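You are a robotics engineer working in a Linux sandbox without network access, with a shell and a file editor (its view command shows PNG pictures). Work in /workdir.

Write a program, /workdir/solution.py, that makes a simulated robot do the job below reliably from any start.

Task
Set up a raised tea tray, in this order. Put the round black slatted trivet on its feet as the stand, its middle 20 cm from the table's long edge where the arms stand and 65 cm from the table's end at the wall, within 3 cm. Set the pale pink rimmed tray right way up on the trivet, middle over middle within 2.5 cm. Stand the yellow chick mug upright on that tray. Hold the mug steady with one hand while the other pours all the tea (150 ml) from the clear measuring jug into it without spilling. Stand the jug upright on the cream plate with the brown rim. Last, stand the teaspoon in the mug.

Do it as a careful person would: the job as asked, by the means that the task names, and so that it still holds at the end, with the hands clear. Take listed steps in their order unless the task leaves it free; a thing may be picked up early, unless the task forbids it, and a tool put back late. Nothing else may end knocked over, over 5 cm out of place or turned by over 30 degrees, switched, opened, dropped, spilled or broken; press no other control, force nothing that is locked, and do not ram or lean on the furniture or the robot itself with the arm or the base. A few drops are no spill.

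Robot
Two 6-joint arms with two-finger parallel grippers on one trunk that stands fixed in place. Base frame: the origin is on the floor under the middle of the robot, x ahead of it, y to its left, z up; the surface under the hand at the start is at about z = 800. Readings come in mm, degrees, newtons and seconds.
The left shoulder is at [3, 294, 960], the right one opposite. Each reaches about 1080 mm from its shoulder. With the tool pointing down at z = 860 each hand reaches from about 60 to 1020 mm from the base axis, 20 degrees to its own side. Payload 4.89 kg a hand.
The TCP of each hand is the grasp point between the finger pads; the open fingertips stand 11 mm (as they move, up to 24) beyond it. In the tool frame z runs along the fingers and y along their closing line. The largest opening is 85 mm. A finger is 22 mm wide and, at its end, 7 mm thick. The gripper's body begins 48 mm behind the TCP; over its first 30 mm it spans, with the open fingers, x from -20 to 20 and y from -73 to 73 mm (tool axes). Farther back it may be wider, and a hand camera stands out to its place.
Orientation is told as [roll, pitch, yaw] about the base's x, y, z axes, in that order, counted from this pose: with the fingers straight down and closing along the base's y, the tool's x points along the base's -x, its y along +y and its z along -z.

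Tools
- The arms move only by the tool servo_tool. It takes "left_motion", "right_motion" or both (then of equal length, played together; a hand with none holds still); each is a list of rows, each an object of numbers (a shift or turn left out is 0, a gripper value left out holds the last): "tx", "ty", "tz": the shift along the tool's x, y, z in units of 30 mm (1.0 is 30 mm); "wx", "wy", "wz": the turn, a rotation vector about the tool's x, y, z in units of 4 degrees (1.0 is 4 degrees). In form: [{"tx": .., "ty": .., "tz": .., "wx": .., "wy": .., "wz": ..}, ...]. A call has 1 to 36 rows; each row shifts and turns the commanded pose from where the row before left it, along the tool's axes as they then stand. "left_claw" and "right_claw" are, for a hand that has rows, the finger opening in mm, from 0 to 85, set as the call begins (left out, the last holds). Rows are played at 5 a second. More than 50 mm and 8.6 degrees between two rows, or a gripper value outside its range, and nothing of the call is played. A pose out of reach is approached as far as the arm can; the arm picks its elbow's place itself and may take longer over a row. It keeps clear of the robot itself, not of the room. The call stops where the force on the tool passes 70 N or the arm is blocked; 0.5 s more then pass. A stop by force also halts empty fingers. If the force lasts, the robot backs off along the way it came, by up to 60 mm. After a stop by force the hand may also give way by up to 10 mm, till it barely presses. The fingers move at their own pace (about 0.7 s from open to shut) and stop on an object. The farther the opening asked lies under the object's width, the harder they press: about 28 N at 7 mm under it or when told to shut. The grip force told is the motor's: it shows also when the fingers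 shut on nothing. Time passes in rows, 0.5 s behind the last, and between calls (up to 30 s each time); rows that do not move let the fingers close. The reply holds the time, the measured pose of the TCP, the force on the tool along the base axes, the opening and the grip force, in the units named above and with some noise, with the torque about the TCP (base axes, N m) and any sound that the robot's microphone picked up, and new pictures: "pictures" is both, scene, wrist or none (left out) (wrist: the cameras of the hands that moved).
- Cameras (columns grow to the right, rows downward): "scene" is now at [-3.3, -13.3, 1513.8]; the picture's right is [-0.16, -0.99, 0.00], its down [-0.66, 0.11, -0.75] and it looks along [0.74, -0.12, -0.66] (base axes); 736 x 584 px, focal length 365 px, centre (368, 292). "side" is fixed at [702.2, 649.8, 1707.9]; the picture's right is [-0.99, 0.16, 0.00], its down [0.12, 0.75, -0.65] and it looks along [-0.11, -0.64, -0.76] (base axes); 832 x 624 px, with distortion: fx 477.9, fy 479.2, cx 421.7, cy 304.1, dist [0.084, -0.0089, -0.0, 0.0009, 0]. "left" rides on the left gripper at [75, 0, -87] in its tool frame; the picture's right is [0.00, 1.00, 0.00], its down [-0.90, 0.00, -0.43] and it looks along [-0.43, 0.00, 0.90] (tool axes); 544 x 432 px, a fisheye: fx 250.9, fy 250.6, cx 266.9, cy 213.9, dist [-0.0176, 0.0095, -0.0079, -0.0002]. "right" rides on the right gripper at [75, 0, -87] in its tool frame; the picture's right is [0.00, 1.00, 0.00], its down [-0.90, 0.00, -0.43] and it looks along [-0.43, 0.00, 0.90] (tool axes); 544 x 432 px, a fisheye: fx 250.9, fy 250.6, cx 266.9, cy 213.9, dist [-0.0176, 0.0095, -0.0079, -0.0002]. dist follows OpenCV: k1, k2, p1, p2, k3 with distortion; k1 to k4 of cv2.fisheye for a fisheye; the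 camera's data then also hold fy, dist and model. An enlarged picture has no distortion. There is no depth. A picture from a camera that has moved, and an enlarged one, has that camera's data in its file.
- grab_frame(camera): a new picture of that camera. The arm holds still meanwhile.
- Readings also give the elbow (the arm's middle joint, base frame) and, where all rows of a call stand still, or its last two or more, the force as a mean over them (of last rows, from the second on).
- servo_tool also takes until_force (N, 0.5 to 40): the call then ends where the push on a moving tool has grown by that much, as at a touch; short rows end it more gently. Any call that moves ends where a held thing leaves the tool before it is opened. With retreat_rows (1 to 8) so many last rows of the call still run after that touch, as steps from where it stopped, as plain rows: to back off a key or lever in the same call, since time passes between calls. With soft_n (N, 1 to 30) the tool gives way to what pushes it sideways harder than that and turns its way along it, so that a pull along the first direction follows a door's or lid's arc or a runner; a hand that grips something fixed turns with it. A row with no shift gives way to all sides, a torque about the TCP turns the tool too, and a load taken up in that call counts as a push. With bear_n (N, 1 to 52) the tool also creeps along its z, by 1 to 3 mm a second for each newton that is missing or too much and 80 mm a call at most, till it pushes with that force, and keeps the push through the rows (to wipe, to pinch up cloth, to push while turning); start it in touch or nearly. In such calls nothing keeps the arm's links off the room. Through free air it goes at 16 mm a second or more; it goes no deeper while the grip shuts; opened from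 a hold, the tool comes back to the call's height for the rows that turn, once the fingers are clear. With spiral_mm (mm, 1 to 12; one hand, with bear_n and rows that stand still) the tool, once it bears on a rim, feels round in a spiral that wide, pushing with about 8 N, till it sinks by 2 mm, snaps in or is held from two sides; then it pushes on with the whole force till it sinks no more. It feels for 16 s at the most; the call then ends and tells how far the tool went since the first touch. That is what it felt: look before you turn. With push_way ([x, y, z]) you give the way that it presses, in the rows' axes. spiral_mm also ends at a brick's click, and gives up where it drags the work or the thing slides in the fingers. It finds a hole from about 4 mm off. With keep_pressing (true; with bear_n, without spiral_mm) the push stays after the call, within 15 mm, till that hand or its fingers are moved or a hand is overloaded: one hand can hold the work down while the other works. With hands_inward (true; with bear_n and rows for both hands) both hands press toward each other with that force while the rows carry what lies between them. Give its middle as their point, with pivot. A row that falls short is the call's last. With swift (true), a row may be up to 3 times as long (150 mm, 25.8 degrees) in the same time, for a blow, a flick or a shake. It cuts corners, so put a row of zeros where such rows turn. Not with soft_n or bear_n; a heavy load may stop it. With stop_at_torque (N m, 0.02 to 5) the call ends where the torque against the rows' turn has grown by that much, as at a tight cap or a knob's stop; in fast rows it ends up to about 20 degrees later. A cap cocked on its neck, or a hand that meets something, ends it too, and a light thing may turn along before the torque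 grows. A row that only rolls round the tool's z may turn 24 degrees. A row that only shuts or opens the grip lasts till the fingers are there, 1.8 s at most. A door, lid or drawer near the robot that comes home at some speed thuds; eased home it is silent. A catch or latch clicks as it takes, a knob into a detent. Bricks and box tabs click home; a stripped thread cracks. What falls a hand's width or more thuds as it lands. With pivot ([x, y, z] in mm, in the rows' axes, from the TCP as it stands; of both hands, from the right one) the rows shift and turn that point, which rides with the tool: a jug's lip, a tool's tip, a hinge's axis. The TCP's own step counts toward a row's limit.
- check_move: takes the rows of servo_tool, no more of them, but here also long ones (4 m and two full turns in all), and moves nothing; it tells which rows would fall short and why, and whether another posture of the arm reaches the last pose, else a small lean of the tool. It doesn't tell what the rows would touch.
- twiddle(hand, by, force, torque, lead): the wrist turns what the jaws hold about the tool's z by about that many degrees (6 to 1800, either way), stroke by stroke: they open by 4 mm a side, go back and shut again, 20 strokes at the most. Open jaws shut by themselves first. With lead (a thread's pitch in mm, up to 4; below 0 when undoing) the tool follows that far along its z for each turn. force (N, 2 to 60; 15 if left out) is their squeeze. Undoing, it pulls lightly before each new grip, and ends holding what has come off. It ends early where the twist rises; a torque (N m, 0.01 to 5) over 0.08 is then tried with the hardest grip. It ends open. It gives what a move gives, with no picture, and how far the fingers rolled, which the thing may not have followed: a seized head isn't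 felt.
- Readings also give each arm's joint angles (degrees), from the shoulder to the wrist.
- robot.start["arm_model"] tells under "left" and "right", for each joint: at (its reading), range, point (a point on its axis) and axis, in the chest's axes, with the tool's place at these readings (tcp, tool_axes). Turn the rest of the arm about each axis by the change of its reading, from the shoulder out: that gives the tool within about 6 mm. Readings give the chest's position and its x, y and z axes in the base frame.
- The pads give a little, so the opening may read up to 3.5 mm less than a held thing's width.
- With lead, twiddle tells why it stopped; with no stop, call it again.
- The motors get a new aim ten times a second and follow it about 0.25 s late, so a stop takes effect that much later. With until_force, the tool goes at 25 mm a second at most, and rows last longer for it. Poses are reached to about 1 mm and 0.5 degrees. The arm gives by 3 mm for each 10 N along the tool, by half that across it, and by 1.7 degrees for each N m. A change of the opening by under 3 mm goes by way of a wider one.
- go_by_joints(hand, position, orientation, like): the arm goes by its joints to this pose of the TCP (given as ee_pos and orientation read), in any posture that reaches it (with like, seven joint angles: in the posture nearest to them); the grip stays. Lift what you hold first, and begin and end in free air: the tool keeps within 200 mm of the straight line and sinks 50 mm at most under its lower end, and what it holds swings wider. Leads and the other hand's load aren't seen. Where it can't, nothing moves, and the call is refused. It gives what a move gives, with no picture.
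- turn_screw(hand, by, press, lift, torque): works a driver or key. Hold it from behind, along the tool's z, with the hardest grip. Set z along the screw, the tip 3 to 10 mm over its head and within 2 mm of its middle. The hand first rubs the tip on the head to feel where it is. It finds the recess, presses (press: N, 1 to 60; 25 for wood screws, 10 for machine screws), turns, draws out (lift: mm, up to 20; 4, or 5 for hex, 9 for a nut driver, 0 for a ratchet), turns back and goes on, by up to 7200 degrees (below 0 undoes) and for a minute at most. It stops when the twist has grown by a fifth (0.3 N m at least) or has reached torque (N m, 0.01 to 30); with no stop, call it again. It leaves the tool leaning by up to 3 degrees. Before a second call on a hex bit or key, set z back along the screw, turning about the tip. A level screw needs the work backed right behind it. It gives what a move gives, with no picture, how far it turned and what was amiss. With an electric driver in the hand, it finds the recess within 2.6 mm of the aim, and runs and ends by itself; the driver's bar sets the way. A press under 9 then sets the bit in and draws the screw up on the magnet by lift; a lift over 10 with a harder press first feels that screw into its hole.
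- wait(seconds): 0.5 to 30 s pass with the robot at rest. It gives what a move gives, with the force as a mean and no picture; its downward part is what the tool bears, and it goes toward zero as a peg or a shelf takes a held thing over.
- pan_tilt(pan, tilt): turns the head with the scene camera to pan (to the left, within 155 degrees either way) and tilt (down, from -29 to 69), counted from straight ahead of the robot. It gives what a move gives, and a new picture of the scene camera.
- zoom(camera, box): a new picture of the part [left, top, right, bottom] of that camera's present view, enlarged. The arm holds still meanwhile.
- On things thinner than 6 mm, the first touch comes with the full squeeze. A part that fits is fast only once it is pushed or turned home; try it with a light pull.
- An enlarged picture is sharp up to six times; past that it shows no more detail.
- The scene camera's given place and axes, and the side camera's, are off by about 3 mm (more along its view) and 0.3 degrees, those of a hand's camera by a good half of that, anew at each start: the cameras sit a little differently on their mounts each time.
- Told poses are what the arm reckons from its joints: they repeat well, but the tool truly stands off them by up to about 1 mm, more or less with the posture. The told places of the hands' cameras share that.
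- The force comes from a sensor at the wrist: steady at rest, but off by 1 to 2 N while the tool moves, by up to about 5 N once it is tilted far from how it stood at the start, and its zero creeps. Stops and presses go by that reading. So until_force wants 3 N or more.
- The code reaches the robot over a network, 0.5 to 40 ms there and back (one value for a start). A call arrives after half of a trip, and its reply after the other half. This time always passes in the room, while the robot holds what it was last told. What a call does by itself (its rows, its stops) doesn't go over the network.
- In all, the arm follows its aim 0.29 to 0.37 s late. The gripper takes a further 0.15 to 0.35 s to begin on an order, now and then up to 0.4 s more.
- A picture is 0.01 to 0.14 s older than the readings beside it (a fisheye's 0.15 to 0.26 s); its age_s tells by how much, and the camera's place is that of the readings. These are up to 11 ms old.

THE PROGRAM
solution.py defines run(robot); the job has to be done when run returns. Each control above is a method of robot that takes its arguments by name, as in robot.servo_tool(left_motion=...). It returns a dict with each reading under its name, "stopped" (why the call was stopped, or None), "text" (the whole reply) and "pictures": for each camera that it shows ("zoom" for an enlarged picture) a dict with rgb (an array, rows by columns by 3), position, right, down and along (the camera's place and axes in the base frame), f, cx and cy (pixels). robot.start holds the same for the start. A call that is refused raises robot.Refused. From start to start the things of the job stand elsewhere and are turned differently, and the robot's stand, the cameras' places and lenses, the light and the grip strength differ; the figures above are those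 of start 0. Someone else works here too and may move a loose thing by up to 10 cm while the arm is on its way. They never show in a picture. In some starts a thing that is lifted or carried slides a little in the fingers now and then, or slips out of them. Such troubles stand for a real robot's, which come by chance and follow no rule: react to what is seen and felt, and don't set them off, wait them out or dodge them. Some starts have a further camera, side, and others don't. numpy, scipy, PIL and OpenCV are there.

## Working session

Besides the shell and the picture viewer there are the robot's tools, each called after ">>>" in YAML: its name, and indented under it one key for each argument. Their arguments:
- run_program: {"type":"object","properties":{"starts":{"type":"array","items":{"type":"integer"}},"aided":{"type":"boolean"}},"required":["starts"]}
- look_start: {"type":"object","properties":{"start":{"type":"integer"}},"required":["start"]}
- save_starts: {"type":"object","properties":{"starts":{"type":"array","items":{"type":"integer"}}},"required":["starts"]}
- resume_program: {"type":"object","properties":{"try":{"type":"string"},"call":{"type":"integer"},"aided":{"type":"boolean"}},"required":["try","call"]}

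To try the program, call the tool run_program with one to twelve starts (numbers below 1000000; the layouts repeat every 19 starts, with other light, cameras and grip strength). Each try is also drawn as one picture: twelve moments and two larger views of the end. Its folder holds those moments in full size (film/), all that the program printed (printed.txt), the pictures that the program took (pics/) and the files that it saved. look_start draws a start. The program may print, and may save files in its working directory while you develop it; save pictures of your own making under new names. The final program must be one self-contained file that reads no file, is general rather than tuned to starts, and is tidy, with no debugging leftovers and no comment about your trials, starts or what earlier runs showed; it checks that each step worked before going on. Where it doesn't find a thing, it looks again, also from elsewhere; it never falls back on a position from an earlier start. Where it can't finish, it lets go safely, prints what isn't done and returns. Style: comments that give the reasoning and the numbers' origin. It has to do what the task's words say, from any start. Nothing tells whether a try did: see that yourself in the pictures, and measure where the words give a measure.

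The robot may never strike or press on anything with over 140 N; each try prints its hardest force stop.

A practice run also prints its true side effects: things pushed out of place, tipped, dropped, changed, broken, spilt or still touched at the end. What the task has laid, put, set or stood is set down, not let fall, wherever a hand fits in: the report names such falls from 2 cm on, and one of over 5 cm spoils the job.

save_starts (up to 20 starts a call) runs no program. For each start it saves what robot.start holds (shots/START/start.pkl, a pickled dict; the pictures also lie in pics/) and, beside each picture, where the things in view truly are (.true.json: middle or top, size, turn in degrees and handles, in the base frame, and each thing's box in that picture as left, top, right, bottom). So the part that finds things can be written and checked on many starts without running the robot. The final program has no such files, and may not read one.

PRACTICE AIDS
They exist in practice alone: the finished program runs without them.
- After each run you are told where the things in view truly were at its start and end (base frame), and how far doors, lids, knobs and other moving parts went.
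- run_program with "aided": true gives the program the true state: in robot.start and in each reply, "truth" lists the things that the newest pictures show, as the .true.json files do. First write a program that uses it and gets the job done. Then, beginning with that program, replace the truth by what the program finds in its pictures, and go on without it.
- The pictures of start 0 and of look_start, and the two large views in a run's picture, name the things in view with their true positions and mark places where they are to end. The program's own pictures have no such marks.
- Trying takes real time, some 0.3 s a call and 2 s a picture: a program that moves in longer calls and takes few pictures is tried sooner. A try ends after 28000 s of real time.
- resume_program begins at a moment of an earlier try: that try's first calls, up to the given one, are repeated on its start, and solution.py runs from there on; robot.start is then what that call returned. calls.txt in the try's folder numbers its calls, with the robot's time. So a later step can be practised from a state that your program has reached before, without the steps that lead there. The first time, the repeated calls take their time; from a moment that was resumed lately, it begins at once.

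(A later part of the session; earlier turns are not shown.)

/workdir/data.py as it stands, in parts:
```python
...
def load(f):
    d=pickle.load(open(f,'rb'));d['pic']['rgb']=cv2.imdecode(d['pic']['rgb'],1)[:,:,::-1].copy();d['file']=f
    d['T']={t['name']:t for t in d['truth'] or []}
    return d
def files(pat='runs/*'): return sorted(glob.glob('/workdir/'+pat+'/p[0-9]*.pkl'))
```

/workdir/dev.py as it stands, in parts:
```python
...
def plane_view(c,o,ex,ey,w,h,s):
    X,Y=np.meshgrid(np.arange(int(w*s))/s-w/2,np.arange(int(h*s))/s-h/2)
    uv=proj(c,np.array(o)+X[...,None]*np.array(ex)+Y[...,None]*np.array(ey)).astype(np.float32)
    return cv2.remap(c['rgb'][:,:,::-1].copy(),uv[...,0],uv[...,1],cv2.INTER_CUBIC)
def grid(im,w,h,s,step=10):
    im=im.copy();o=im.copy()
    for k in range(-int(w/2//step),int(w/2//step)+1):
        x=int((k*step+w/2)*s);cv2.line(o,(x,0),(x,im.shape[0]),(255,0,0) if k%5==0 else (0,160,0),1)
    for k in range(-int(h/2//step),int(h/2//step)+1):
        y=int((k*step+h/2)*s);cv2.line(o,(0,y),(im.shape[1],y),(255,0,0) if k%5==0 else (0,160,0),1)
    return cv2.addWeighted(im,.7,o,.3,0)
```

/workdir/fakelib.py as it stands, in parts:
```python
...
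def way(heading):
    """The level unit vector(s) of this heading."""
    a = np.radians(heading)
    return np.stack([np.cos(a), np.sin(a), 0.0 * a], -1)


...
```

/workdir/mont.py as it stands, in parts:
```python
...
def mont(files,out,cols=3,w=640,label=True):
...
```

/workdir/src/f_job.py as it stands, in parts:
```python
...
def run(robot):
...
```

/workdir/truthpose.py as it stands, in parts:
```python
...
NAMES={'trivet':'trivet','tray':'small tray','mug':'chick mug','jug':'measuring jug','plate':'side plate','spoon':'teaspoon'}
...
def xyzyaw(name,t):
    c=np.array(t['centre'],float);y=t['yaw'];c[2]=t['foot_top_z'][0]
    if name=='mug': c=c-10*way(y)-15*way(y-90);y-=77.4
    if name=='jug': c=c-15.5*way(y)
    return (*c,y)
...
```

```bash
cd /workdir; cat src/f_job.py
```

```text
# ------------------------------------------------------------------------------------ the job

TRIVET_PLACE = (200.0, 650.0)  # from the table's long edge and from its end at the wall
HANDLE_HEADING = -100.0  # the mug's handle points at the right arm, away from the pouring hand
# How high the top of each thing is, and from how far a hand's camera has all of it in view.
VIEWS = {"trivet": (TRIVET_HEIGHT, 280.0), "tray": (TRAY_HEIGHT, 320.0), "mug": (MUG_HEIGHT, 200.0),
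         "jug": (JUG_HEIGHT, 220.0), "plate": (PLATE_HEIGHT, 280.0), "spoon": (10.0, 230.0)}


def level_distance(a, b):
    return norm((place_of(a) - place_of(b))[..., :2])


class Job:
    def __init__(self, robot):
        self.room = Room()
        self.things = self.room.things
        self.arms = Arms(robot, self.room)
        self.plan = Planner(self.arms, self.room)
        self.eyes = Eyes(robot, self.arms, self.room)
        self.gripping = {hand: None for hand in HANDS}  # the grip that a hand has made or is making
        self.poured = self.spoon_put_in = False

    # -- looking

    def clear_view(self):
        for hand in HANDS:
            if not self.gripping[hand]:
                self.arms.park(hand)

    def survey(self):
        self.clear_view()
        self.eyes.find_table()
        for name in VIEWS:
            self.eyes.search(name)

    def inspect(self, name, hands):
        """Measure a thing from above with a hand's camera. Returns the hand that looked."""
        for attempt in range(3):
            if attempt or name not in self.things:
                self.clear_view()
                if not self.eyes.search(name):
                    continue
            top, distance = VIEWS[name]
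            point = place_of(self.things[name]) + top * UP
            views = sorted((view for hand in hands if not self.gripping[hand]
                            for view in self.plan.viewpoints(hand, point, distance + 30.0 * attempt)[:1]),
                           key=lambda view: view[0])
            for _, hand, pose in views[:1]:
                self.arms.travel(hand, pose)
                if self.eyes.measure(hand, name):
                    return hand
        raise Trouble(f"the {name} was not found")

    def confirm(self, hand, name):
        """A last look before touching a thing: someone may have moved it meanwhile."""
        planned = self.things[name]
        if not self.eyes.measure(hand, name, close=True):
            raise Trouble(f"the {name} is no longer where it was")
        if level_distance(planned, self.things[name]) > 15.0:
            raise Trouble(f"the {name} has been moved")

    # -- taking and putting

    def close_on(self, name, grip):
        """Bring the fingers round a thing and close them on it."""
        arms, hand = self.arms, grip.hand
        arms.travel(hand, backed(self.things[name] @ grip.pose, APPROACH), grip.posture)
        self.confirm(hand, name)
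        goal = self.things[name] @ grip.pose
        self.gripping[hand] = grip
        arms.play(hand, between(arms.aimed[hand], backed(goal, APPROACH), np.arange(1, 7) / 6), grip.opening)
        if name == "spoon":  # its handle is so low that the fingers have to feel for the table
            arms.go(hand, raised(goal, 45.0), raised(goal, 25.0), step=12.0)
            arms.feel(hand, raised(goal, -6.0), 3.0)
            arms.go(hand, raised(arms.aimed[hand], 0.5))
        else:
            arms.go(hand, backed(goal, 40.0), step=12.0)
            arms.feel(hand, goal, 6.0)
        if norm(place_of(arms.tool(hand)) - place_of(goal)) > 6.0:
            raise Trouble(f"the fingers met something on their way to the {name}")
        arms.set_fingers(hand, 0.0)
        self.check_grip(hand, name)

    def check_grip(self, hand, name):
        least, most = self.gripping[hand].gaps
        if not least <= self.arms.gap(hand) <= most:
            raise Trouble(f"the {name} is not between the fingers (gap {self.arms.gap(hand):.1f} mm)")

    def take(self, name, grip):
        self.close_on(name, grip)
        self.arms.holding[grip.hand] = (name, grip.pose)

    def held_pose(self, hand):
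        return self.arms.aimed[hand] @ inv(self.arms.holding[hand][1])

    def carry(self, hand, end):
        name = self.arms.holding[hand][0]
        path = self.plan.carry_path(name, self.gripping[hand], self.held_pose(hand), end)
        if path is None:
            raise Trouble(f"there is no free way for the {name}")
        self.arms.follow(hand, path, step=20.0, turn=5.0)
        self.check_grip(hand, name)

    def set_down(self, hand, target):
        """Carry the held thing to the target, lower it till it stands, and let go."""
        name, grasp = self.arms.holding[hand]
        self.carry(hand, raised(target, 12.0))
        if not self.arms.feel(hand, raised(target @ grasp, -10.0)):
            raise Trouble(f"nothing bears the {name} where it should stand")
        self.things[name] = target
        self.let_go(hand)

    def let_go(self, hand):
        arms = self.arms
        arms.set_fingers(hand, self.gripping[hand].opening)
        arms.holding[hand] = None
        arms.go(hand, backed(arms.aimed[hand], APPROACH), step=15.0)
        self.gripping[hand] = None

    def move(self, name, grasps, targets, costs):
        """Take a thing from above and set it down in one of the target poses. Returns the hand."""
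        here = self.things[name]
        plan = self.plan.transfer(name, self.plan.grips(name, here, grasps, POINTING_DOWN), here, targets, costs)
        if plan is None:
            raise Trouble(f"no grip takes the {name} to its place")
        grip, target = plan
        self.arms.park(other(grip.hand))
        self.take(name, grip)
        self.set_down(grip.hand, target)
        return grip.hand

    def better_spots(self, name, wanted, arm, works):
        """Poses on the table, and their costs, from which one of the wanted grasps works."""
        spots, costs = self.plan.free_spots(name)
        spare = self.plan.room_to_grip(*arm, spots[:, None] @ wanted.poses, wanted.opening, (name, "table")).max(1)
        # A spot that won't do yet is a way station, the nearer to the robot the better.
        poor = costs + 200.0 + spots[:, 0, 3] - self.things[name][0, 3]
        costs = np.where(spare > 15.0, costs - 3.0 * spare, np.inf)
        good = [i for i in np.argsort(costs)[:40] if np.isfinite(costs[i]) and works(spots[i])]
        rest = np.argsort(poor)[:150]
        return np.concatenate([spots[good], spots[rest]]), np.concatenate([costs[good], poor[rest]])

    def recover(self):
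        """After trouble: stand whatever is still held on the table, let go, and take the hands away."""
        for hand in sorted(HANDS, key=lambda h: not self.arms.holding[h]):
            if self.arms.holding[hand]:
                self.put_aside(hand)
            if self.gripping[hand]:
                self.let_go(hand)
        self.clear_view()

    def put_aside(self, hand):
        name, grip = self.arms.holding[hand][0], self.gripping[hand]
        if self.arms.gap(hand) < grip.gaps[0]:  # it is gone already, and has to be looked for
            self.things.pop(name)
            return
        now = self.held_pose(hand)
        upright = placed(*place_of(now), yaw_of(now))
        self.arms.go(hand, upright @ grip.pose, step=10.0, turn=3.0)
        self.set_down(hand, self.things[name])

    # -- the steps; each tells whether it is done, or else works toward that

    def trivet_step(self):
        """The trivet is too flat to grip: two open fingers at its edge slide it, and centre it too."""
        goal = self.room.on_table(*TRIVET_PLACE)
        self.inspect("trivet", ["left"] if self.things.get("trivet", goal)[1, 3] > -150.0 else ["right"])
        if level_distance(self.things["trivet"], goal) < 6.0:
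            return True
        self.push_trivet(goal)
        return False

    def push_trivet(self, goal):
        arms, here = self.arms, self.things["trivet"]
        course = heading_of(place_of(goal) - place_of(here))
        # Fingers 85 apart meet the edge 79.3 behind the middle; their front corners are put there,
        # level with the ring. They may stand askew of the course and lean, to get by things.
        askew, lean, flip = grid((0, -15, 15), (0, 15, -15, -30), (0, 1))
        corners = at(-79.3 + 8.0 * np.tan(np.radians(np.minimum(lean, 0.0))), 0.0, 9.0)
        behind = spin("z", course + askew) @ corners @ aim(0.0, lean, flip) @ at(11.0 - 22.0 * flip, 0.0, -11.0)
        options = []
        for hand, posture in POINTING_DOWN:
            for tool, cost in zip(behind, np.abs(askew) + 2.0 * np.abs(lean)):
                start = at(*(place_of(here) - 15.0 * way(course))) @ tool
                path = line(raised(start, APPROACH), start, at(*place_of(goal)) @ tool)
                spare = arms.path_spare(hand, posture, path, WIDE_OPEN, ("trivet", "table"))
                if spare >= 0:
                    options.append((cost - 2.0 * spare + self.plan.effort(hand, posture, start), hand, tool))
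        if not options:
            raise Trouble("no hand gets behind the trivet")
        _, hand, tool = min(options, key=lambda option: option[0])
        arms.park(other(hand))
        arms.travel(hand, raised(at(*(place_of(here) - 15.0 * way(course))) @ tool, APPROACH), 1)
        self.confirm(hand, "trivet")
        start = at(*(place_of(self.things["trivet"]) - 15.0 * way(course))) @ tool
        arms.go(hand, raised(start, 30.0), step=12.0)
        blocked = arms.feel(hand, start, 5.0)
        if not blocked:
            # Sliding it takes about 3 N; far more means that it has run into something.
            blocked = arms.go(hand, at(*place_of(goal)) @ tool, step=5.0, until_force=15.0)
            self.things["trivet"] = at(*(place_of(arms.aimed[hand]) - place_of(tool))[:2], TABLE_Z)
        away = at(*(-10.0 * way(course))) @ arms.aimed[hand]
        arms.go(hand, away, raised(away, APPROACH), step=15.0)
        if blocked:
            raise Trouble("the hand at the trivet met something")

    def tray_step(self):
        self.inspect("tray", ["right"])
        trivet = self.things["trivet"]
        if level_distance(self.things["tray"], trivet) < 10.0:
            return True
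        yaw = yaw_of(self.room.corner) + np.array([90.0, -90.0])[:, None] + [0.0, -15.0, 15.0]
        yaw = yaw.ravel()
        targets = placed(trivet[0, 3], trivet[1, 3], TABLE_Z + TRIVET_HEIGHT, yaw)
        self.move("tray", tray_grasps(), targets, np.abs(wrapped(yaw - yaw_of(self.things["tray"]))))
        return False

    def mug_step(self):
        self.inspect("mug", ["right"])
        middle = raised(self.things["tray"], TRAY_FLOOR)
        mug = self.things["mug"]
        if level_distance(mug, middle) < 25.0 and abs(wrapped(yaw_of(mug) - HANDLE_HEADING)) < 40.0:
            return True
        # If the wrist can't turn the handle all the way, it is turned further on the tray.
        off = np.arange(-180.0, 180.0, 15.0)
        costs = 0.5 * np.abs(off) + 150.0 * (np.abs(off) > 25.0)
        self.move("mug", mug_grasps(), placed(*place_of(middle), HANDLE_HEADING + off), costs)
        return False

    def pour_step(self):
        if self.poured:
            return True
        arms, plan = self.arms, self.plan
        self.inspect("plate", ["left"])
        self.inspect("jug", HANDS)
        self.clear_view()
        holds = plan.grips("mug", self.things["mug"], mug_handle_grasps(), POINTING_DOWN[:1])
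        if not holds:
            raise Trouble("the right hand can't reach the mug's handle")
        hold, hooks = holds[0][1], jug_hook_grasps()
        with arms.imagined(hold.hand, hold.posture, self.things["mug"] @ hold.pose, hold.opening):
            pours = plan.pours(hooks, hold.hand)
            chosen = plan.pour_from(self.things["jug"], hooks, pours)
            if chosen is None:
                wanted = hooks._replace(poses=hooks.poses[sorted({i for _, i, _ in pours})])
                spots = self.better_spots("jug", wanted, POURING_ARM, lambda spot: plan.pour_from(spot, hooks, pours))
        if chosen is None:  # the handle is out of reach or points a bad way
            self.move("jug", jug_rim_grasps(), *spots)
            return False
        hook, path = chosen
        self.close_on("mug", hold)
        self.take("jug", hook)
        path = pour_path(self.things["mug"], yaw_of(path[0]) + 180.0)
        self.carry(hook.hand, path[0])
        path = path @ hook.pose
        arms.follow(hook.hand, path[:63], step=15.0, turn=3.0)
        self.check_grip(hold.hand, "mug")
        arms.follow(hook.hand, path[63:], turn=0.7)  # slowly, for a thin stream
        arms.play(hook.hand, [path[-1]] * 15)  # three seconds for the last drops
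        arms.follow(hook.hand, path[::-1], step=15.0, turn=3.0)
        self.poured = True
        return True

    def jug_step(self):
        hand = POURING_ARM[0]
        targets = lambda: placed(*(place_of(self.things["plate"]) + PLATE_FLOOR * UP), np.arange(0.0, 360.0, 15.0))
        if self.arms.holding[hand]:
            plan = self.plan.transfer("jug", [(0.0, self.gripping[hand])], self.held_pose(hand), targets(), 0.0)
            if plan is None:
                raise Trouble("the jug can't be carried to the plate as it is held")
            self.set_down(hand, plan[1])
            self.let_go(other(hand))
            self.arms.park(other(hand))
            return False
        self.inspect("jug", HANDS)
        if level_distance(self.things["jug"], self.things["plate"]) < 15.0:
            return True
        self.inspect("plate", ["left"])
        self.move("jug", jug_rim_grasps(), targets(), 0.0)
        return False

    def spoon_step(self):
        if self.spoon_put_in:
            return True
        arms = self.arms
        self.clear_view()
        self.inspect("mug", ["right"])
        self.inspect("spoon", ["right"])
        steep = spoon_grasps((30, 40, 50))
        # Bowl down and 12 degrees off the vertical, with the fingers coming in over the middle.
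        heading = np.arange(0.0, 360.0, 15.0)
        floor = place_of(self.things["mug"]) + MUG_FLOOR * UP
        targets = placed(*floor, heading) @ at(10.0) @ spin("y", 78.0) @ at(-SPOON_HALF_LENGTH, 0.0, -8.0)
        options = []
        for cost, grip in self.plan.grips("spoon", self.things["spoon"], steep, POINTING_DOWN):
            tools = targets @ grip.pose
            spare = np.min([arms.spare(grip.hand, grip.posture, raised(tools, height), grip.opening, ("mug",))
                            for height in (0.0, MUG_HEIGHT + 25.0)], 0)
            q = joints_for(np.concatenate([tools, [self.things["spoon"] @ grip.pose]]), grip.hand, grip.posture)[0]
            costs = cost - 2.0 * spare + 0.1 * np.abs(q[:-1] - q[-1]).max(-1)
            options += [(costs[i], grip, tools[i]) for i in np.flatnonzero(spare >= 0)]
        if not options:
            self.move("spoon", spoon_grasps(np.arange(-40, 41, 20)), *self.better_spots("spoon", steep, POINTING_DOWN[0], lambda spot: True))
            return False
        _, grip, goal = min(options, key=lambda option: option[0])
        hand = grip.hand
        arms.park(other(hand))
        self.take("spoon", grip)
        arms.go(hand, raised(arms.aimed[hand], 40.0), step=12.0)
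        self.check_grip(hand, "spoon")
        arms.travel(hand, raised(goal, MUG_HEIGHT + 25.0))
        self.check_grip(hand, "spoon")
        arms.feel(hand, raised(goal, -8.0), 3.0)
        self.let_go(hand)
        self.things.pop("spoon")
        self.spoon_put_in = True
        return False


def run(robot):
    job = Job(robot)
    steps = [("put the trivet in its place", job.trivet_step), ("set the tray on the trivet", job.tray_step),
             ("stand the mug on the tray", job.mug_step), ("pour the tea into the mug", job.pour_step),
             ("stand the jug on the plate", job.jug_step), ("stand the spoon in the mug", job.spoon_step)]
    job.survey()
    for words, step in steps:
        for attempt in range(5):
            try:
                if step():
                    break
            except (Trouble, robot.Refused) as trouble:
                print(f"Trying to {words}: {trouble}.")
                job.recover()
        else:
            print("Not done:", words)
            break
    job.clear_view()
```

```bash
cd /workdir; cat src/x_stub_eyes.py src/z_dev.py build.py data.py truthpose.py fake.py; ls runs
```

```text
import sys; sys.path.insert(0, '/workdir')
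import truthpose as tp


def project(c, P):
    d = np.asarray(P, float) - c['position']
    x, y, z = d @ c['right'], d @ c['down'], d @ c['along']
    return np.stack([c['cx'] + c['f'] * x / z, c['cy'] + c['f'] * y / z], -1)


class Eyes:
    def __init__(s, robot, arms, room):
        s.robot, s.arms, s.room = robot, arms, room

    def take(s, name, r):
        T = {t['name']: t for t in r['truth']}
        if tp.NAMES[name] not in T:
            print('   not in view', name); return False
        s.room.things[name] = placed(*tp.xyzyaw(name, T[tp.NAMES[name]]))
        return True

    def zoom(s, point, radius):
        c = s.wide
        u, v = project(c, point); k = radius * c['f'] / norm(point - c['position'])
        H, W = c['rgb'].shape[:2]
        return s.robot.zoom(camera='scene', box=[int(max(0, u - k)), int(max(0, v - k / 1.26)), int(min(W, u + k)), int(min(H, v + k / 1.26))])

    def find_table(s):
        r = s.robot.pan_tilt(pan=-20, tilt=48); s.wide = r['pictures']['scene']
        T = {t['name']: t for t in r['truth']}
        s.room.corner = at(*tp.corner(T['back table']), 800.)
        s.zoom(place_of(s.room.on_table(100, 50)), 250)
        s.tiles = [s.zoom(place_of(s.room.on_table(290, y)), 400) for y in (300, 850)]
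        s.fresh = True

    def search(s, name):
        if name in s.room.things or not s.fresh:
            s.tiles = [s.zoom(place_of(s.room.on_table(290, y)), 400) for y in (300, 850)]
        if name == 'spoon': s.fresh = False
        return s.take(name, s.tiles[0]) or s.take(name, s.tiles[1])

    def measure(s, hand, name, close=False):
        s.robot.note = (name, 'close' if close else 'inspect', s.room.things[name].tolist())
        return s.take(name, s.robot.grab_frame(camera=hand))


# ---- development logging (not part of the final program)
import pickle as _pickle, time as _time, sys as _sys
_sys.path.insert(0, '/workdir')
_run = run


class _Spy:
    def __init__(s, robot):
        s._r = robot; s.start = robot.start; s.Refused = robot.Refused; s.n = 0; s.last = robot.start; s.note = None
        s.log = open('log.txt', 'w'); s.truth = {}

    def __getattr__(s, name):
        f = getattr(s._r, name)

        def call(**k):
            r = f(**k); s.n += 1
            fr = _sys._getframe(1); where = []
            while fr and fr.f_code.co_name != 'run':
                if fr.f_code.co_name not in ('play', 'follow', '<genexpr>'): where.append(fr.f_code.co_name)
                fr = fr.f_back
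            where = '>'.join(where[::-1]).replace('_step', '')
            if 'clock' in r: s.last = r
            txt = f"{s.n:3d} {s.last['clock']:6.1f} {where}"
            for h in HANDS:
                if h + '_motion' in k or k.get('hand') == h:
                    txt += f" {h[0]} n{len(k.get(h + '_motion', []))} {r[h + '_ee_pos']} {r[h + '_orientation']} F{r[h + '_force']} M{r[h + '_torque']} gap {r[h + '_finger_gap']} {r[h + '_gripper_force']}"
            if r.get('stopped'): txt += ' STOP ' + r['stopped'].replace('the force on the tool changed by as much as was asked', 'touch').split('; the comm')[0]
            txt += ''.join(' | ' + l for l in r['text'].split('\n') if 'sound' in l.lower() or 'left the' in l)
            for t in r.get('truth', []):
                if 'foot_top_z' in t and t['name'] in ('trivet','small tray','chick mug','measuring jug','side plate','teaspoon'):
                    v = (t['centre'], t['yaw'], t['tilt'], t['foot_top_z'])
                    if s.truth.get(t['name']) != v:
                        s.truth[t['name']] = v; txt += f"\n        {t['name']} {v}"
            print(txt, file=s.log, flush=True)
            for cam, c in (r.get('pictures') or {}).items():
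                d = dict(c); d['rgb'] = cv2.imencode('.png', c['rgb'][:, :, ::-1])[1]
                _pickle.dump(dict(cam=cam, pic=d, truth=r.get('truth'), note=s.note, where=where, args=k if name != 'servo_tool' else None,
                                  readings={a: b for a, b in s.last.items() if a not in ('pictures', 'text', 'truth')}), open(f'p{s.n:03d}_{cam}.pkl', 'wb'))
            s.note = None
            return r
        return call


def run(robot):
    spy = _Spy(robot)
    _run(spy)
    print('calls', spy.n, 'clock', spy.last['clock'], 'cpu', round(_time.process_time(), 1))
import sys,glob
def build(parts,out):
    open(out,'w').write(''.join(open('/workdir/src/'+p).read() for p in parts))
if __name__=='__main__':
    mode=sys.argv[1]
    base=['a_geometry.py','b_room.py','c_arms.py']
    rest=['e_plans.py','f_job.py']
    if mode=='stub': build(base+['x_stub_eyes.py']+rest+['z_dev.py'],'/workdir/solution.py')
    if mode=='dev': build(base+['d_vision.py']+rest+['z_dev.py'],'/workdir/solution.py')
    if mode=='final': build(base+['d_vision.py']+rest,'/workdir/solution.py')
    if mode=='lib': build(base+['d_vision.py']+rest,'/workdir/lib.py')
    if mode=='fake': build(base+rest,'/workdir/fakelib.py')
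import glob,pickle,cv2,numpy as np
import truthpose as tp
def load(f):
    d=pickle.load(open(f,'rb'));d['pic']['rgb']=cv2.imdecode(d['pic']['rgb'],1)[:,:,::-1].copy();d['file']=f
    d['T']={t['name']:t for t in d['truth'] or []}
    return d
def files(pat='runs/*'): return sorted(glob.glob('/workdir/'+pat+'/p[0-9]*.pkl'))
import numpy as np
NAMES={'trivet':'trivet','tray':'small tray','mug':'chick mug','jug':'measuring jug','plate':'side plate','spoon':'teaspoon'}
def way(h): return np.array([np.cos(np.radians(h)),np.sin(np.radians(h)),0.])
def xyzyaw(name,t):
    c=np.array(t['centre'],float);y=t['yaw'];c[2]=t['foot_top_z'][0]
    if name=='mug': c=c-10*way(y)-15*way(y-90);y-=77.4
    if name=='jug': c=c-15.5*way(y)
    return (*c,y)
def corner(t): return t['top'][0]-310,t['top'][1]-764
"""kinematic stand-in for the robot, to try the planner on many layouts"""
import sys,pickle,time,os
os.environ['OMP_NUM_THREADS']='1';os.environ['OPENBLAS_NUM_THREADS']='1'
import fakelib as L
from fakelib import *
from tools_truth import truth
import truthpose as tp
class Fake:
    class Refused(Exception): pass
    def __init__(s,start):
        s.start={k:v for k,v in start.items() if k!='pictures'};s.r=dict(s.start);s.T={};s.post={h:1 for h in HANDS};s.t=0;s.calls=0
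        for h in HANDS:
            s.T[h]=at(*s.r[h+'_ee_pos']);s.T[h][:3,:3]=Rotation.from_euler('xyz',s.r[h+'_orientation'],degrees=True).as_matrix()@TOOL_DOWN
    def reply(s,stopped=None):
        s.r=dict(s.r);s.calls+=1
        for h in HANDS:
            s.r[h+'_ee_pos']=place_of(s.T[h]).tolist();s.r[h+'_orientation']=Rotation.from_matrix(s.T[h][:3,:3]@TOOL_DOWN).as_euler('xyz',degrees=True).tolist()
            s.r[h+'_joint angles']=np.insert(joints_for(s.T[h],h,s.post[h])[0],2,0).tolist()
        s.r['stopped']=stopped;s.r['clock']=s.t;return s.r
    def servo_tool(s,**k):
        for h in HANDS:
            if h+'_motion' in k:
                rows=k[h+'_motion'];assert 1<=len(rows)<=36,len(rows)
                for r in rows:
                    D=at(r['tx']*30,r['ty']*30,r['tz']*30);w=np.array([r['wx'],r['wy'],r['wz']])*4
                    assert norm(place_of(D))<=50 and norm(w)<=8.6
                    D[:3,:3]=Rotation.from_rotvec(w,degrees=True).as_matrix();s.T[h]=s.T[h]@D
                    if joints_for(s.T[h],h,s.post[h])[1]<-6: print('   !!! out of reach',h,joints_for(s.T[h],h,s.post[h]))
                s.t+=len(rows)/5+.5
                if h+'_claw' in k:
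                    c=k[h+'_claw'];s.r[h+'_finger_gap']=c if c>0 else np.mean(s.job.gripping[h].gaps)
        h='left' if 'left_motion' in k else 'right'
        if 'until_force' in k and s.job.arms.holding[h]:
            s.T[h]=raised(s.T[h],9);return s.reply('as much as was asked')
        return s.reply()
    def go_by_joints(s,hand,position,orientation,like):
        s.T[hand]=at(*position);s.T[hand][:3,:3]=Rotation.from_euler('xyz',orientation,degrees=True).as_matrix()@TOOL_DOWN;s.post[hand]=np.sign(like[5]);s.t+=3
        return s.reply()
class Eyes:
    def __init__(s,robot,arms,room): s.room=room;s.robot=robot
    def find_table(s): s.room.corner=at(*s.robot.corner,800.)
    def search(s,name):
        if name not in s.room.things: s.room.things[name]=s.robot.things[name]
        return True
    def measure(s,hand,name,close=False): return True
    def __getattr__(s,n): return lambda *a,**k: True
L.Eyes=Eyes
def layout(s,jitter=None):
    T=truth(s%19);c=tp.corner(T['back table'])
    th={n:placed(*tp.xyzyaw(n,T[m])) for n,m in tp.NAMES.items()}
    if s>=19:
        rng=np.random.default_rng(s);room=Room();room.corner=at(*c,800.);room.things=th
        for n in th:
            for k in range(100):
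                d=rng.uniform(0,90)*way(rng.uniform(0,360));P=at(*d)@th[n]@spin('z',rng.uniform(0,360) if n!='tray' else rng.uniform(-8,8))
                shape=LOADS.get(n,balls(ring(75,10,16),15))
                if room.clearance(balls_at(P,shape),(n,'table'))>15 and P[0,3]>c[0]+70 and (n=='trivet' or distance_to_prisms(balls_at(P,shape),prisms_at(at(c[0]+200,c[1]+650,800.),[(0,0,0,0,90,0,20)] if n=='tray' else [(0,0,102,145,0,0,40)]))>10): th[n]=P;break
    return c,th
def play(s,verbose=True):
    r=Fake(pickle.load(open(f'shots/{s%19}/start.pkl','rb')));r.corner,r.things=layout(s)
    log=[]
    init=L.Job.__init__
    class J(Job):
        def __init__(j,robot): init(j,robot);robot.job=j
        def close_on(j,name,grip):
            T=j.things[name]@grip.pose
            log.append(f"{name}:{grip.hand[0]}{int(np.degrees(np.arccos(-T[2,2])))}");Job.close_on(j,name,grip)
    old=L.Job;L.Job=J;t=time.process_time()
    try: L.run(r)
    finally: L.Job=old
    print(s,f'robot {r.t:.0f}s calls {r.calls} cpu {time.process_time()-t:.1f}',' '.join(log),flush=True)
if __name__=='__main__':
    for s in range(int(sys.argv[1]),int(sys.argv[2])): play(s)
002_start0
003_start9
004_start9
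005_start9
006_start9
007_start9
008_start9
009_start9
010_start9
011_start9
012_start4
013_start0
013_start5
014_start1
014_start12
014_start16
014_start3
014_start4
014_start6
014_start8
014_start9
```

```bash
cd /workdir; cat mont.py dev.py | head -80; python -c "
import data
for f in data.files('runs/014_start1'):
    d=data.load(f); print(f.split('/')[-1],d['where'],d['note'] and d['note'][:2],d['args'],{k:(v if k in('f','fy','cx','cy','dist','model','age_s') else '') for k,v in d['pic'].items()} if 'p003' in f or 'p004' in f or 'p008' in f else '')
"; cat runs/014_start1/log.txt | cut -c1-200 | head -40
```

```text
import sys,cv2,numpy as np
def mont(files,out,cols=3,w=640,label=True):
    ims=[]
    for f in files:
        im=cv2.imread(f) if isinstance(f,str) else f
        h=int(w*0.79)
        s=min(w/im.shape[1],h/im.shape[0])
        im=cv2.resize(im,None,fx=s,fy=s,interpolation=cv2.INTER_AREA if s<1 else cv2.INTER_CUBIC)
        c=np.zeros((h,w,3),np.uint8); c[:min(h,im.shape[0]),:min(w,im.shape[1])]=im[:h,:w]
        if label and isinstance(f,str): cv2.putText(c,f.split('/')[-1][:-4],(4,h-6),0,0.5,(0,255,0),1)
        ims.append(c)
    while len(ims)%cols: ims.append(np.zeros_like(ims[0]))
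    cv2.imwrite(out,np.vstack([np.hstack(ims[i:i+cols]) for i in range(0,len(ims),cols)]))
if __name__=='__main__':
    mont(sys.argv[4:],sys.argv[1],int(sys.argv[2]),int(sys.argv[3]))
import numpy as np, cv2, json, pickle
from scipy.spatial.transform import Rotation as Rot
def load(path):
    path=path[:-4] if path.endswith('.png') else path
    c=json.load(open(path+'.json'))
    c={k:(np.array(v,float) if isinstance(v,list) else v) for k,v in c.items()}
    c['rgb']=cv2.imread(path+'.png')[:,:,::-1].copy()
    return c
def proj(c,P):
    d=np.asarray(P,float)-c['position']
    x,y,z=d@c['right'],d@c['down'],d@c['along']
    if c.get('model')=='fisheye':
        r=np.hypot(x,y)+1e-9;th=np.arctan2(r,z);k=c['dist']
        td=th*(1+k[0]*th**2+k[1]*th**4+k[2]*th**6+k[3]*th**8)
        return np.stack([c['cx']+c['f']*td*x/r,c['cy']+c['fy']*td*y/r],-1)
    return np.stack([c['cx']+c['f']*x/z,c['cy']+c['f']*y/z],-1)
def ray(c,u,v):
    d=c['along']+c['right']*(u-c['cx'])/c['f']+c['down']*(v-c['cy'])/c['f']
    return d/np.linalg.norm(d)
def hit(c,u,v,p0,n):
    d=ray(c,u,v); return c['position']+d*((np.array(p0)-c['position'])@n)/(d@n)
def plane_view(c,o,ex,ey,w,h,s):
    X,Y=np.meshgrid(np.arange(int(w*s))/s-w/2,np.arange(int(h*s))/s-h/2)
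    uv=proj(c,np.array(o)+X[...,None]*np.array(ex)+Y[...,None]*np.array(ey)).astype(np.float32)
    return cv2.remap(c['rgb'][:,:,::-1].copy(),uv[...,0],uv[...,1],cv2.INTER_CUBIC)
def grid(im,w,h,s,step=10):
    im=im.copy();o=im.copy()
    for k in range(-int(w/2//step),int(w/2//step)+1):
        x=int((k*step+w/2)*s);cv2.line(o,(x,0),(x,im.shape[0]),(255,0,0) if k%5==0 else (0,160,0),1)
    for k in range(-int(h/2//step),int(h/2//step)+1):
        y=int((k*step+h/2)*s);cv2.line(o,(0,y),(im.shape[1],y),(255,0,0) if k%5==0 else (0,160,0),1)
    return cv2.addWeighted(im,.7,o,.3,0)
p003_scene.pkl survey>find_table None {'pan': -20, 'tilt': 48} {'position': '', 'right': '', 'down': '', 'along': '', 'f': 319.6, 'cx': 368.0, 'cy': 292.0, 'age_s': 0.045, 'rgb': ''}
p004_zoom.pkl survey>find_table>zoom None {'camera': 'scene', 'box': [392, 207, 541, 325]} {'position': '', 'right': '', 'down': '', 'along': '', 'f': 1578.5, 'cx': -118.6, 'cy': 420.4, 'age_s': 0.019, 'rgb': ''}
p005_zoom.pkl survey>find_table>zoom None {'camera': 'scene', 'box': [256, 154, 490, 339]} 
p006_zoom.pkl survey>find_table>zoom None {'camera': 'scene', 'box': [83, 194, 320, 381]} 
p008_left.pkl trivet>inspect>measure ('trivet', 'inspect') {'camera': 'left'} {'position': '', 'right': '', 'down': '', 'along': '', 'f': 250.9, 'cx': 266.9, 'cy': 213.9, 'fy': 250.6, 'dist': array([-0.0176,  0.0095, -0.0079, -0.0002]), 'model': 'fisheye', 'age_s': 0.223, 'rgb': ''}
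p010_left.pkl trivet>push_trivet>confirm>measure ('trivet', 'close') {'camera': 'left'} 
p017_left.pkl trivet>inspect>measure ('trivet', 'inspect') {'camera': 'left'} 
p019_right.pkl tray>inspect>measure ('tray', 'inspect') {'camera': 'right'} 
p022_left.pkl tray>move>take>close_on>confirm>measure ('tray', 'close') {'camera': 'left'} 
p032_right.pkl tray>inspect>measure ('tray', 'inspect') {'camera': 'right'} 
p034_right.pkl mug>inspect>measure ('mug', 'inspect') {'camera': 'right'} 
p037_right.pkl mug>move>take>close_on>confirm>measure ('mug', 'close') {'camera': 'right'} 
p047_right.pkl mug>inspect>measure ('mug', 'inspect') {'camera': 'right'} 
p049_left.pkl pour>inspect>measure ('plate', 'inspect') {'camera': 'left'} 
p051_right.pkl pour>inspect>measure ('jug', 'inspect') {'camera': 'right'} 
p055_right.pkl pour>move>take>close_on>confirm>measure ('jug', 'close') {'camera': 'right'} 
p065_left.pkl pour>inspect>measure ('plate', 'inspect') {'camera': 'left'} 
p067_left.pkl pour>inspect>measure ('jug', 'inspect') {'camera': 'left'} 
p071_right.pkl pour>close_on>confirm>measure ('mug', 'close') {'camera': 'right'} 
p079_left.pkl pour>take>close_on>confirm>measure ('jug', 'close') {'camera': 'left'} 
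p099_left.pkl jug>inspect>measure ('jug', 'inspect') {'camera': 'left'} 
p102_right.pkl spoon>inspect>measure ('mug', 'inspect') {'camera': 'right'} 
p104_right.pkl spoon>inspect>measure ('spoon', 'inspect') {'camera': 'right'} 
p106_right.pkl spoon>move>take>close_on>confirm>measure ('spoon', 'close') {'camera': 'right'} 
p118_right.pkl spoon>inspect>measure ('mug', 'inspect') {'camera': 'right'} 
p120_right.pkl spoon>inspect>measure ('spoon', 'inspect') {'camera': 'right'} 
p122_right.pkl spoon>take>close_on>confirm>measure ('spoon', 'close') {'camera': 'right'} 
  1    3.6 survey>clear_view>park>travel l n14 [299.9, 449.9, 1270.7] [-0.1, -0.1, 0.0] F[0.1, -0.3, -0.3] M[0.04, 0.03, 0.02] gap 85.2 0.2
        trivet ([717.0, 206.0, 809.0], -125.0, 0, [800.0, 818.0])
        small tray ([596.0, -394.0, 810.0], 90.0, 0, [800.0, 820.0])
        chick mug ([873.0, -420.0, 857.0], 73.0, 0, [800.0, 914.0])
        measuring jug ([965.0, -85.0, 872.0], -4.0, 0, [800.0, 945.0])
        side plate ([1000.0, 235.0, 809.0], -86.0, 0, [800.0, 818.0])
        teaspoon ([972.0, -255.0, 807.0], -112.0, 0, [800.0, 814.0])
  2    5.7 survey>clear_view>park>travel r n7 [299.8, -349.6, 1269.8] [0.0, -0.1, 0.1] F[0.4, -0.2, 0.1] M[0.04, 0.06, 0.02] gap 85.2 0.1
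  3    6.9 survey>find_table
  4    6.9 survey>find_table>zoom
  5    6.9 survey>find_table>zoom
  6    6.9 survey>find_table>zoom
  7   11.8 trivet>inspect>travel l n20 [692.9, 163.9, 993.7] [-0.4, 15.6, -120.0] F[0.5, 0.3, 0.8] M[-0.09, 0.1, 0.01] gap 85.2 0.0
  8   11.8 trivet>inspect>measure
  9   14.1 trivet>push_trivet>travel l n7 [737.3, 309.3, 890.3] [-0.1, 0.1, -101.3] F[-0.3, -1.0, -0.1] M[0.15, -0.05, 0.0] gap 85.2 0.1
 10   14.1 trivet>push_trivet>confirm>measure
 11   16.1 trivet>push_trivet>go l n6 [737.4, 309.4, 850.2] [-0.1, 0.1, -101.3] F[-0.2, -0.5, -0.4] M[0.06, -0.02, 0.02] gap 85.2 0.0
 12   18.8 trivet>push_trivet>feel>go l n10 [737.6, 309.4, 819.6] [-0.1, 0.1, -101.3] F[0.5, 0.2, 0.3] M[-0.03, 0.06, 0.01] gap 85.2 0.1
 13   24.1 trivet>push_trivet>go l n23 [717.3, 209.1, 819.6] [-0.1, 0.1, -101.3] F[1.8, 1.6, 1.5] M[0.03, 0.19, 0.01] gap 85.2 0.1
        trivet ([701.0, 122.0, 809.0], -124.0, 0, [800.0, 818.0])
 14   29.4 trivet>push_trivet>go l n23 [697.4, 108.6, 819.3] [-0.2, 0.1, -101.3] F[0.3, 1.6, 0.3] M[0.04, 0.09, -0.01] gap 85.2 0.1
        trivet ([681.0, 21.0, 809.0], -124.0, 0, [800.0, 818.0])
 15   31.7 trivet>push_trivet>go l n8 [699.2, 117.6, 889.5] [-0.1, 0.1, -101.3] F[0.3, -0.1, -0.3] M[0.01, 0.04, 0.01] gap 85.2 0.1
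 16   33.9 trivet>inspect>travel l n7 [654.9, -23.0, 993.6] [-0.1, 15.4, -119.9] F[0.3, -0.1, 1.3] M[-0.03, 0.08, 0.01] gap 85.2 0.1
 17   33.9 trivet>inspect>measure
 18   37.3 tray>inspect>travel r n13 [620.3, -351.7, 1036.1] [0.0, 15.6, 59.9] F[-1.0, -0.7, -0.3] M[0.09, -0.14, 0.04] gap 85.2 0.0
 19   37.3 tray>inspect>measure
 20   40.8 tray>move>park>travel r n13 [299.6, -349.2, 1269.2] [0.1, -0.2, 0.0] F[0.0, -0.2, 0.1] M[0.03, 0.0, 0.02] gap 85.2 0.1
 21   44.1 tray>move>take>close_on>travel l n13 [474.7, -380.2, 897.6] [15.0, -9.6, -92.6] F[0.7, 0.7, -0.9] M[-0.13, 0.07, -0.05] gap 85.2 0.0
 22   44.1 tray>move>take>close_on>confirm>measure
 23   47.0 tray>move>take>close_on l n6 [474.7, -380.2, 897.7] [15.0, -9.6, -92.7] F[0.9, 0.4, -1.4] M[-0.09, 0.08, -0.03] gap 22.4 0.0
 24   48.8 tray>move>take>close_on>go l n5 [482.5, -385.6, 869.5] [15.0, -9.6, -92.6] F[0.1, 0.3, -1.3] M[-0.08, -0.03, 0.0] gap 22.4 0.2
 25   52.1 tray>move>take>close_on>feel>go l n13 [492.6, -392.1, 831.7] [15.0, -9.6, -92.6] F[0.8, 0.1, -0.9] M[-0.04, 0.08, -0.01] gap 22.4 0.0
 26   55.0 tray>move>take>close_on>set_fingers l n8 [492.6, -392.1, 831.5] [15.0, -9.6, -92.7] F[0.3, -0.2, -0.2] M[0.0, 0.04, -0.04] gap 3.2 31.7
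        small tray ([597.0, -394.0, 810.0], 90.0, 0, [800.0, 820.0])
 27   61.1 tray>move>set_down>carry l n27 [576.8, 22.0, 862.4] [15.3, -9.5, -92.7] F[0.1, -0.1, -1.2] M[0.01, 0.08, 0.02] gap 3.2 31.6
        small tray ([681.0, 19.0, 834.0], 89.0, 4, [817.0, 851.0])
 28   63.1 tray>move>set_down>feel>go l n8 [576.8, 21.9, 849.6] [15.5, -9.5, -92.8] F[0.7, 0.3, 0.2] M[-0.11, 0.06, -0.04] gap 3.2 31.5 STOP stopped in row 7 (left hand): touch
        small tray ([682.0, 20.0, 828.0], 90.0, 0, [818.0, 838.0])
 29   65.8 tray>move>set_down>let_go>set_fingers l n8 [576.8, 21.9, 849.6] [15.5, -9.5, -92.8] F[0.6, 0.1, -0.2] M[-0.03, 0.08, -0.02] gap 22.0 0.0
```

View /workdir/start0/pics/000_scene.png

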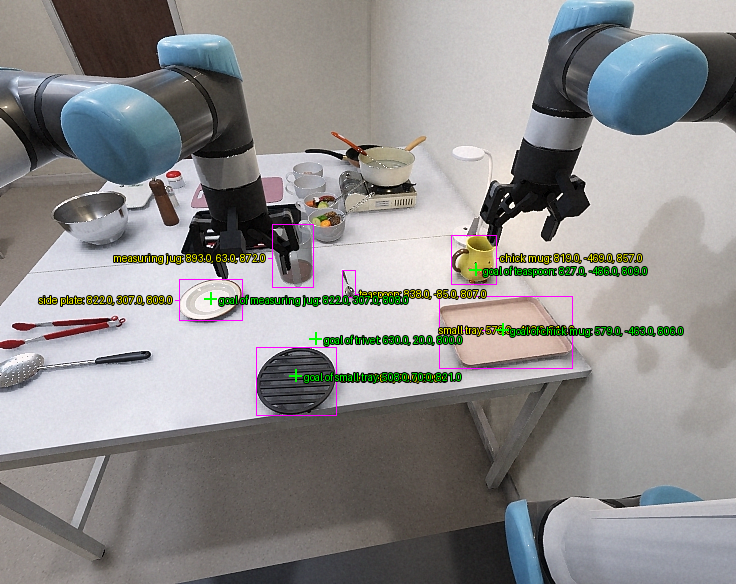

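```bash
cd /workdir; cat > showrun.py <<'E'
import data,sys,cv2
from mont import mont
ims=[]
for f in data.files(sys.argv[1]):
    d=data.load(f)
    if len(sys.argv)>2 and not any(k in (d['where']+str(d['note'] and d['note'][:2])+d['cam']) for k in sys.argv[2].split(',')): continue
    im=d['pic']['rgb'][:,:,::-1].copy()
    cv2.putText(im,f.split('/')[-2][4:]+' '+f.split('/')[-1][:4]+' '+str(d['note'] and d['note'][:2]),(4,20),0,0.7,(0,255,0),2);ims.append(im)
mont(ims[:int(sys.argv[4]) if len(sys.argv)>4 else 24],'view/run.png',int(sys.argv[3]) if len(sys.argv)>3 else 6,1920//(int(sys.argv[3]) if len(sys.argv)>3 else 6))
E
python showrun.py runs/014_start1 left,right 6
```

```text
(no output)
```

View /workdir/view/run.png

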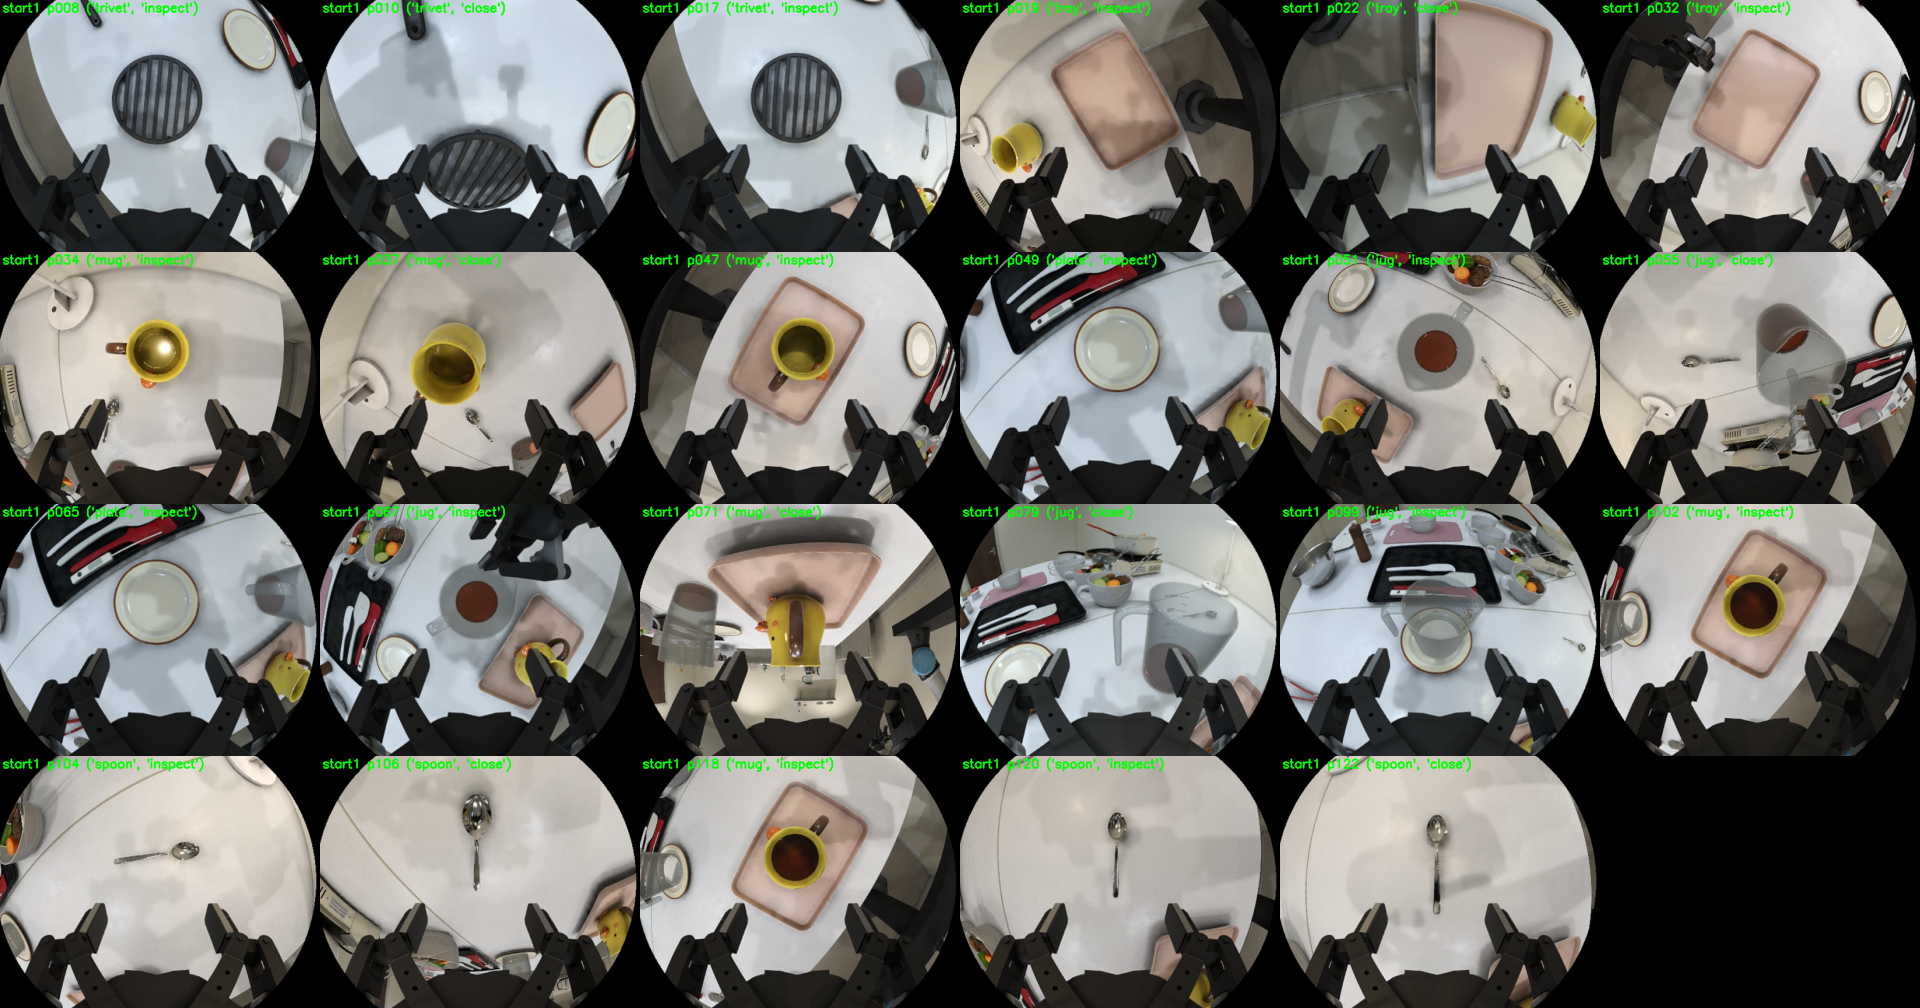

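```bash
cd /workdir; cat > t7.py <<'E'
import data,cv2,numpy as np,truthpose as tp
from dev import *
from mont import mont
def view(f,name,kind,w,s,z=0):
    d=data.load('/workdir/runs/'+f);c=d['pic'];x,y,z0,yaw=tp.xyzyaw(name,d['T'][tp.NAMES[name]])
    ex=tp.way(yaw);ey=tp.way(yaw-90)
    if kind=='top': im=plane_view(c,[x,y,z0+z],ex,ey,w,w*.79,s)
    if kind=='xz': im=plane_view(c,[x,y,z0+z],ex,np.array([0,0,-1.]),w,w*.79,s)
    if kind=='yz': im=plane_view(c,[x,y,z0+z],ey,np.array([0,0,-1.]),w,w*.79,s)
    return grid(im,w,w*.79,s)
mont([view('014_start1/p019_right.pkl','tray','top',320,2,20),view('014_start1/p071_right.pkl','mug','yz',160,4,60),view('014_start1/p051_right.pkl','jug','top',240,2.66,145),
view('014_start1/p079_left.pkl','jug','xz',240,2.66,80),view('014_start1/p049_left.pkl','plate','top',240,2.66,18),view('014_start1/p106_right.pkl','spoon','top',160,4,8)],'view/a.png',3,640)
E
python t7.py
```

```text
(no output)
```

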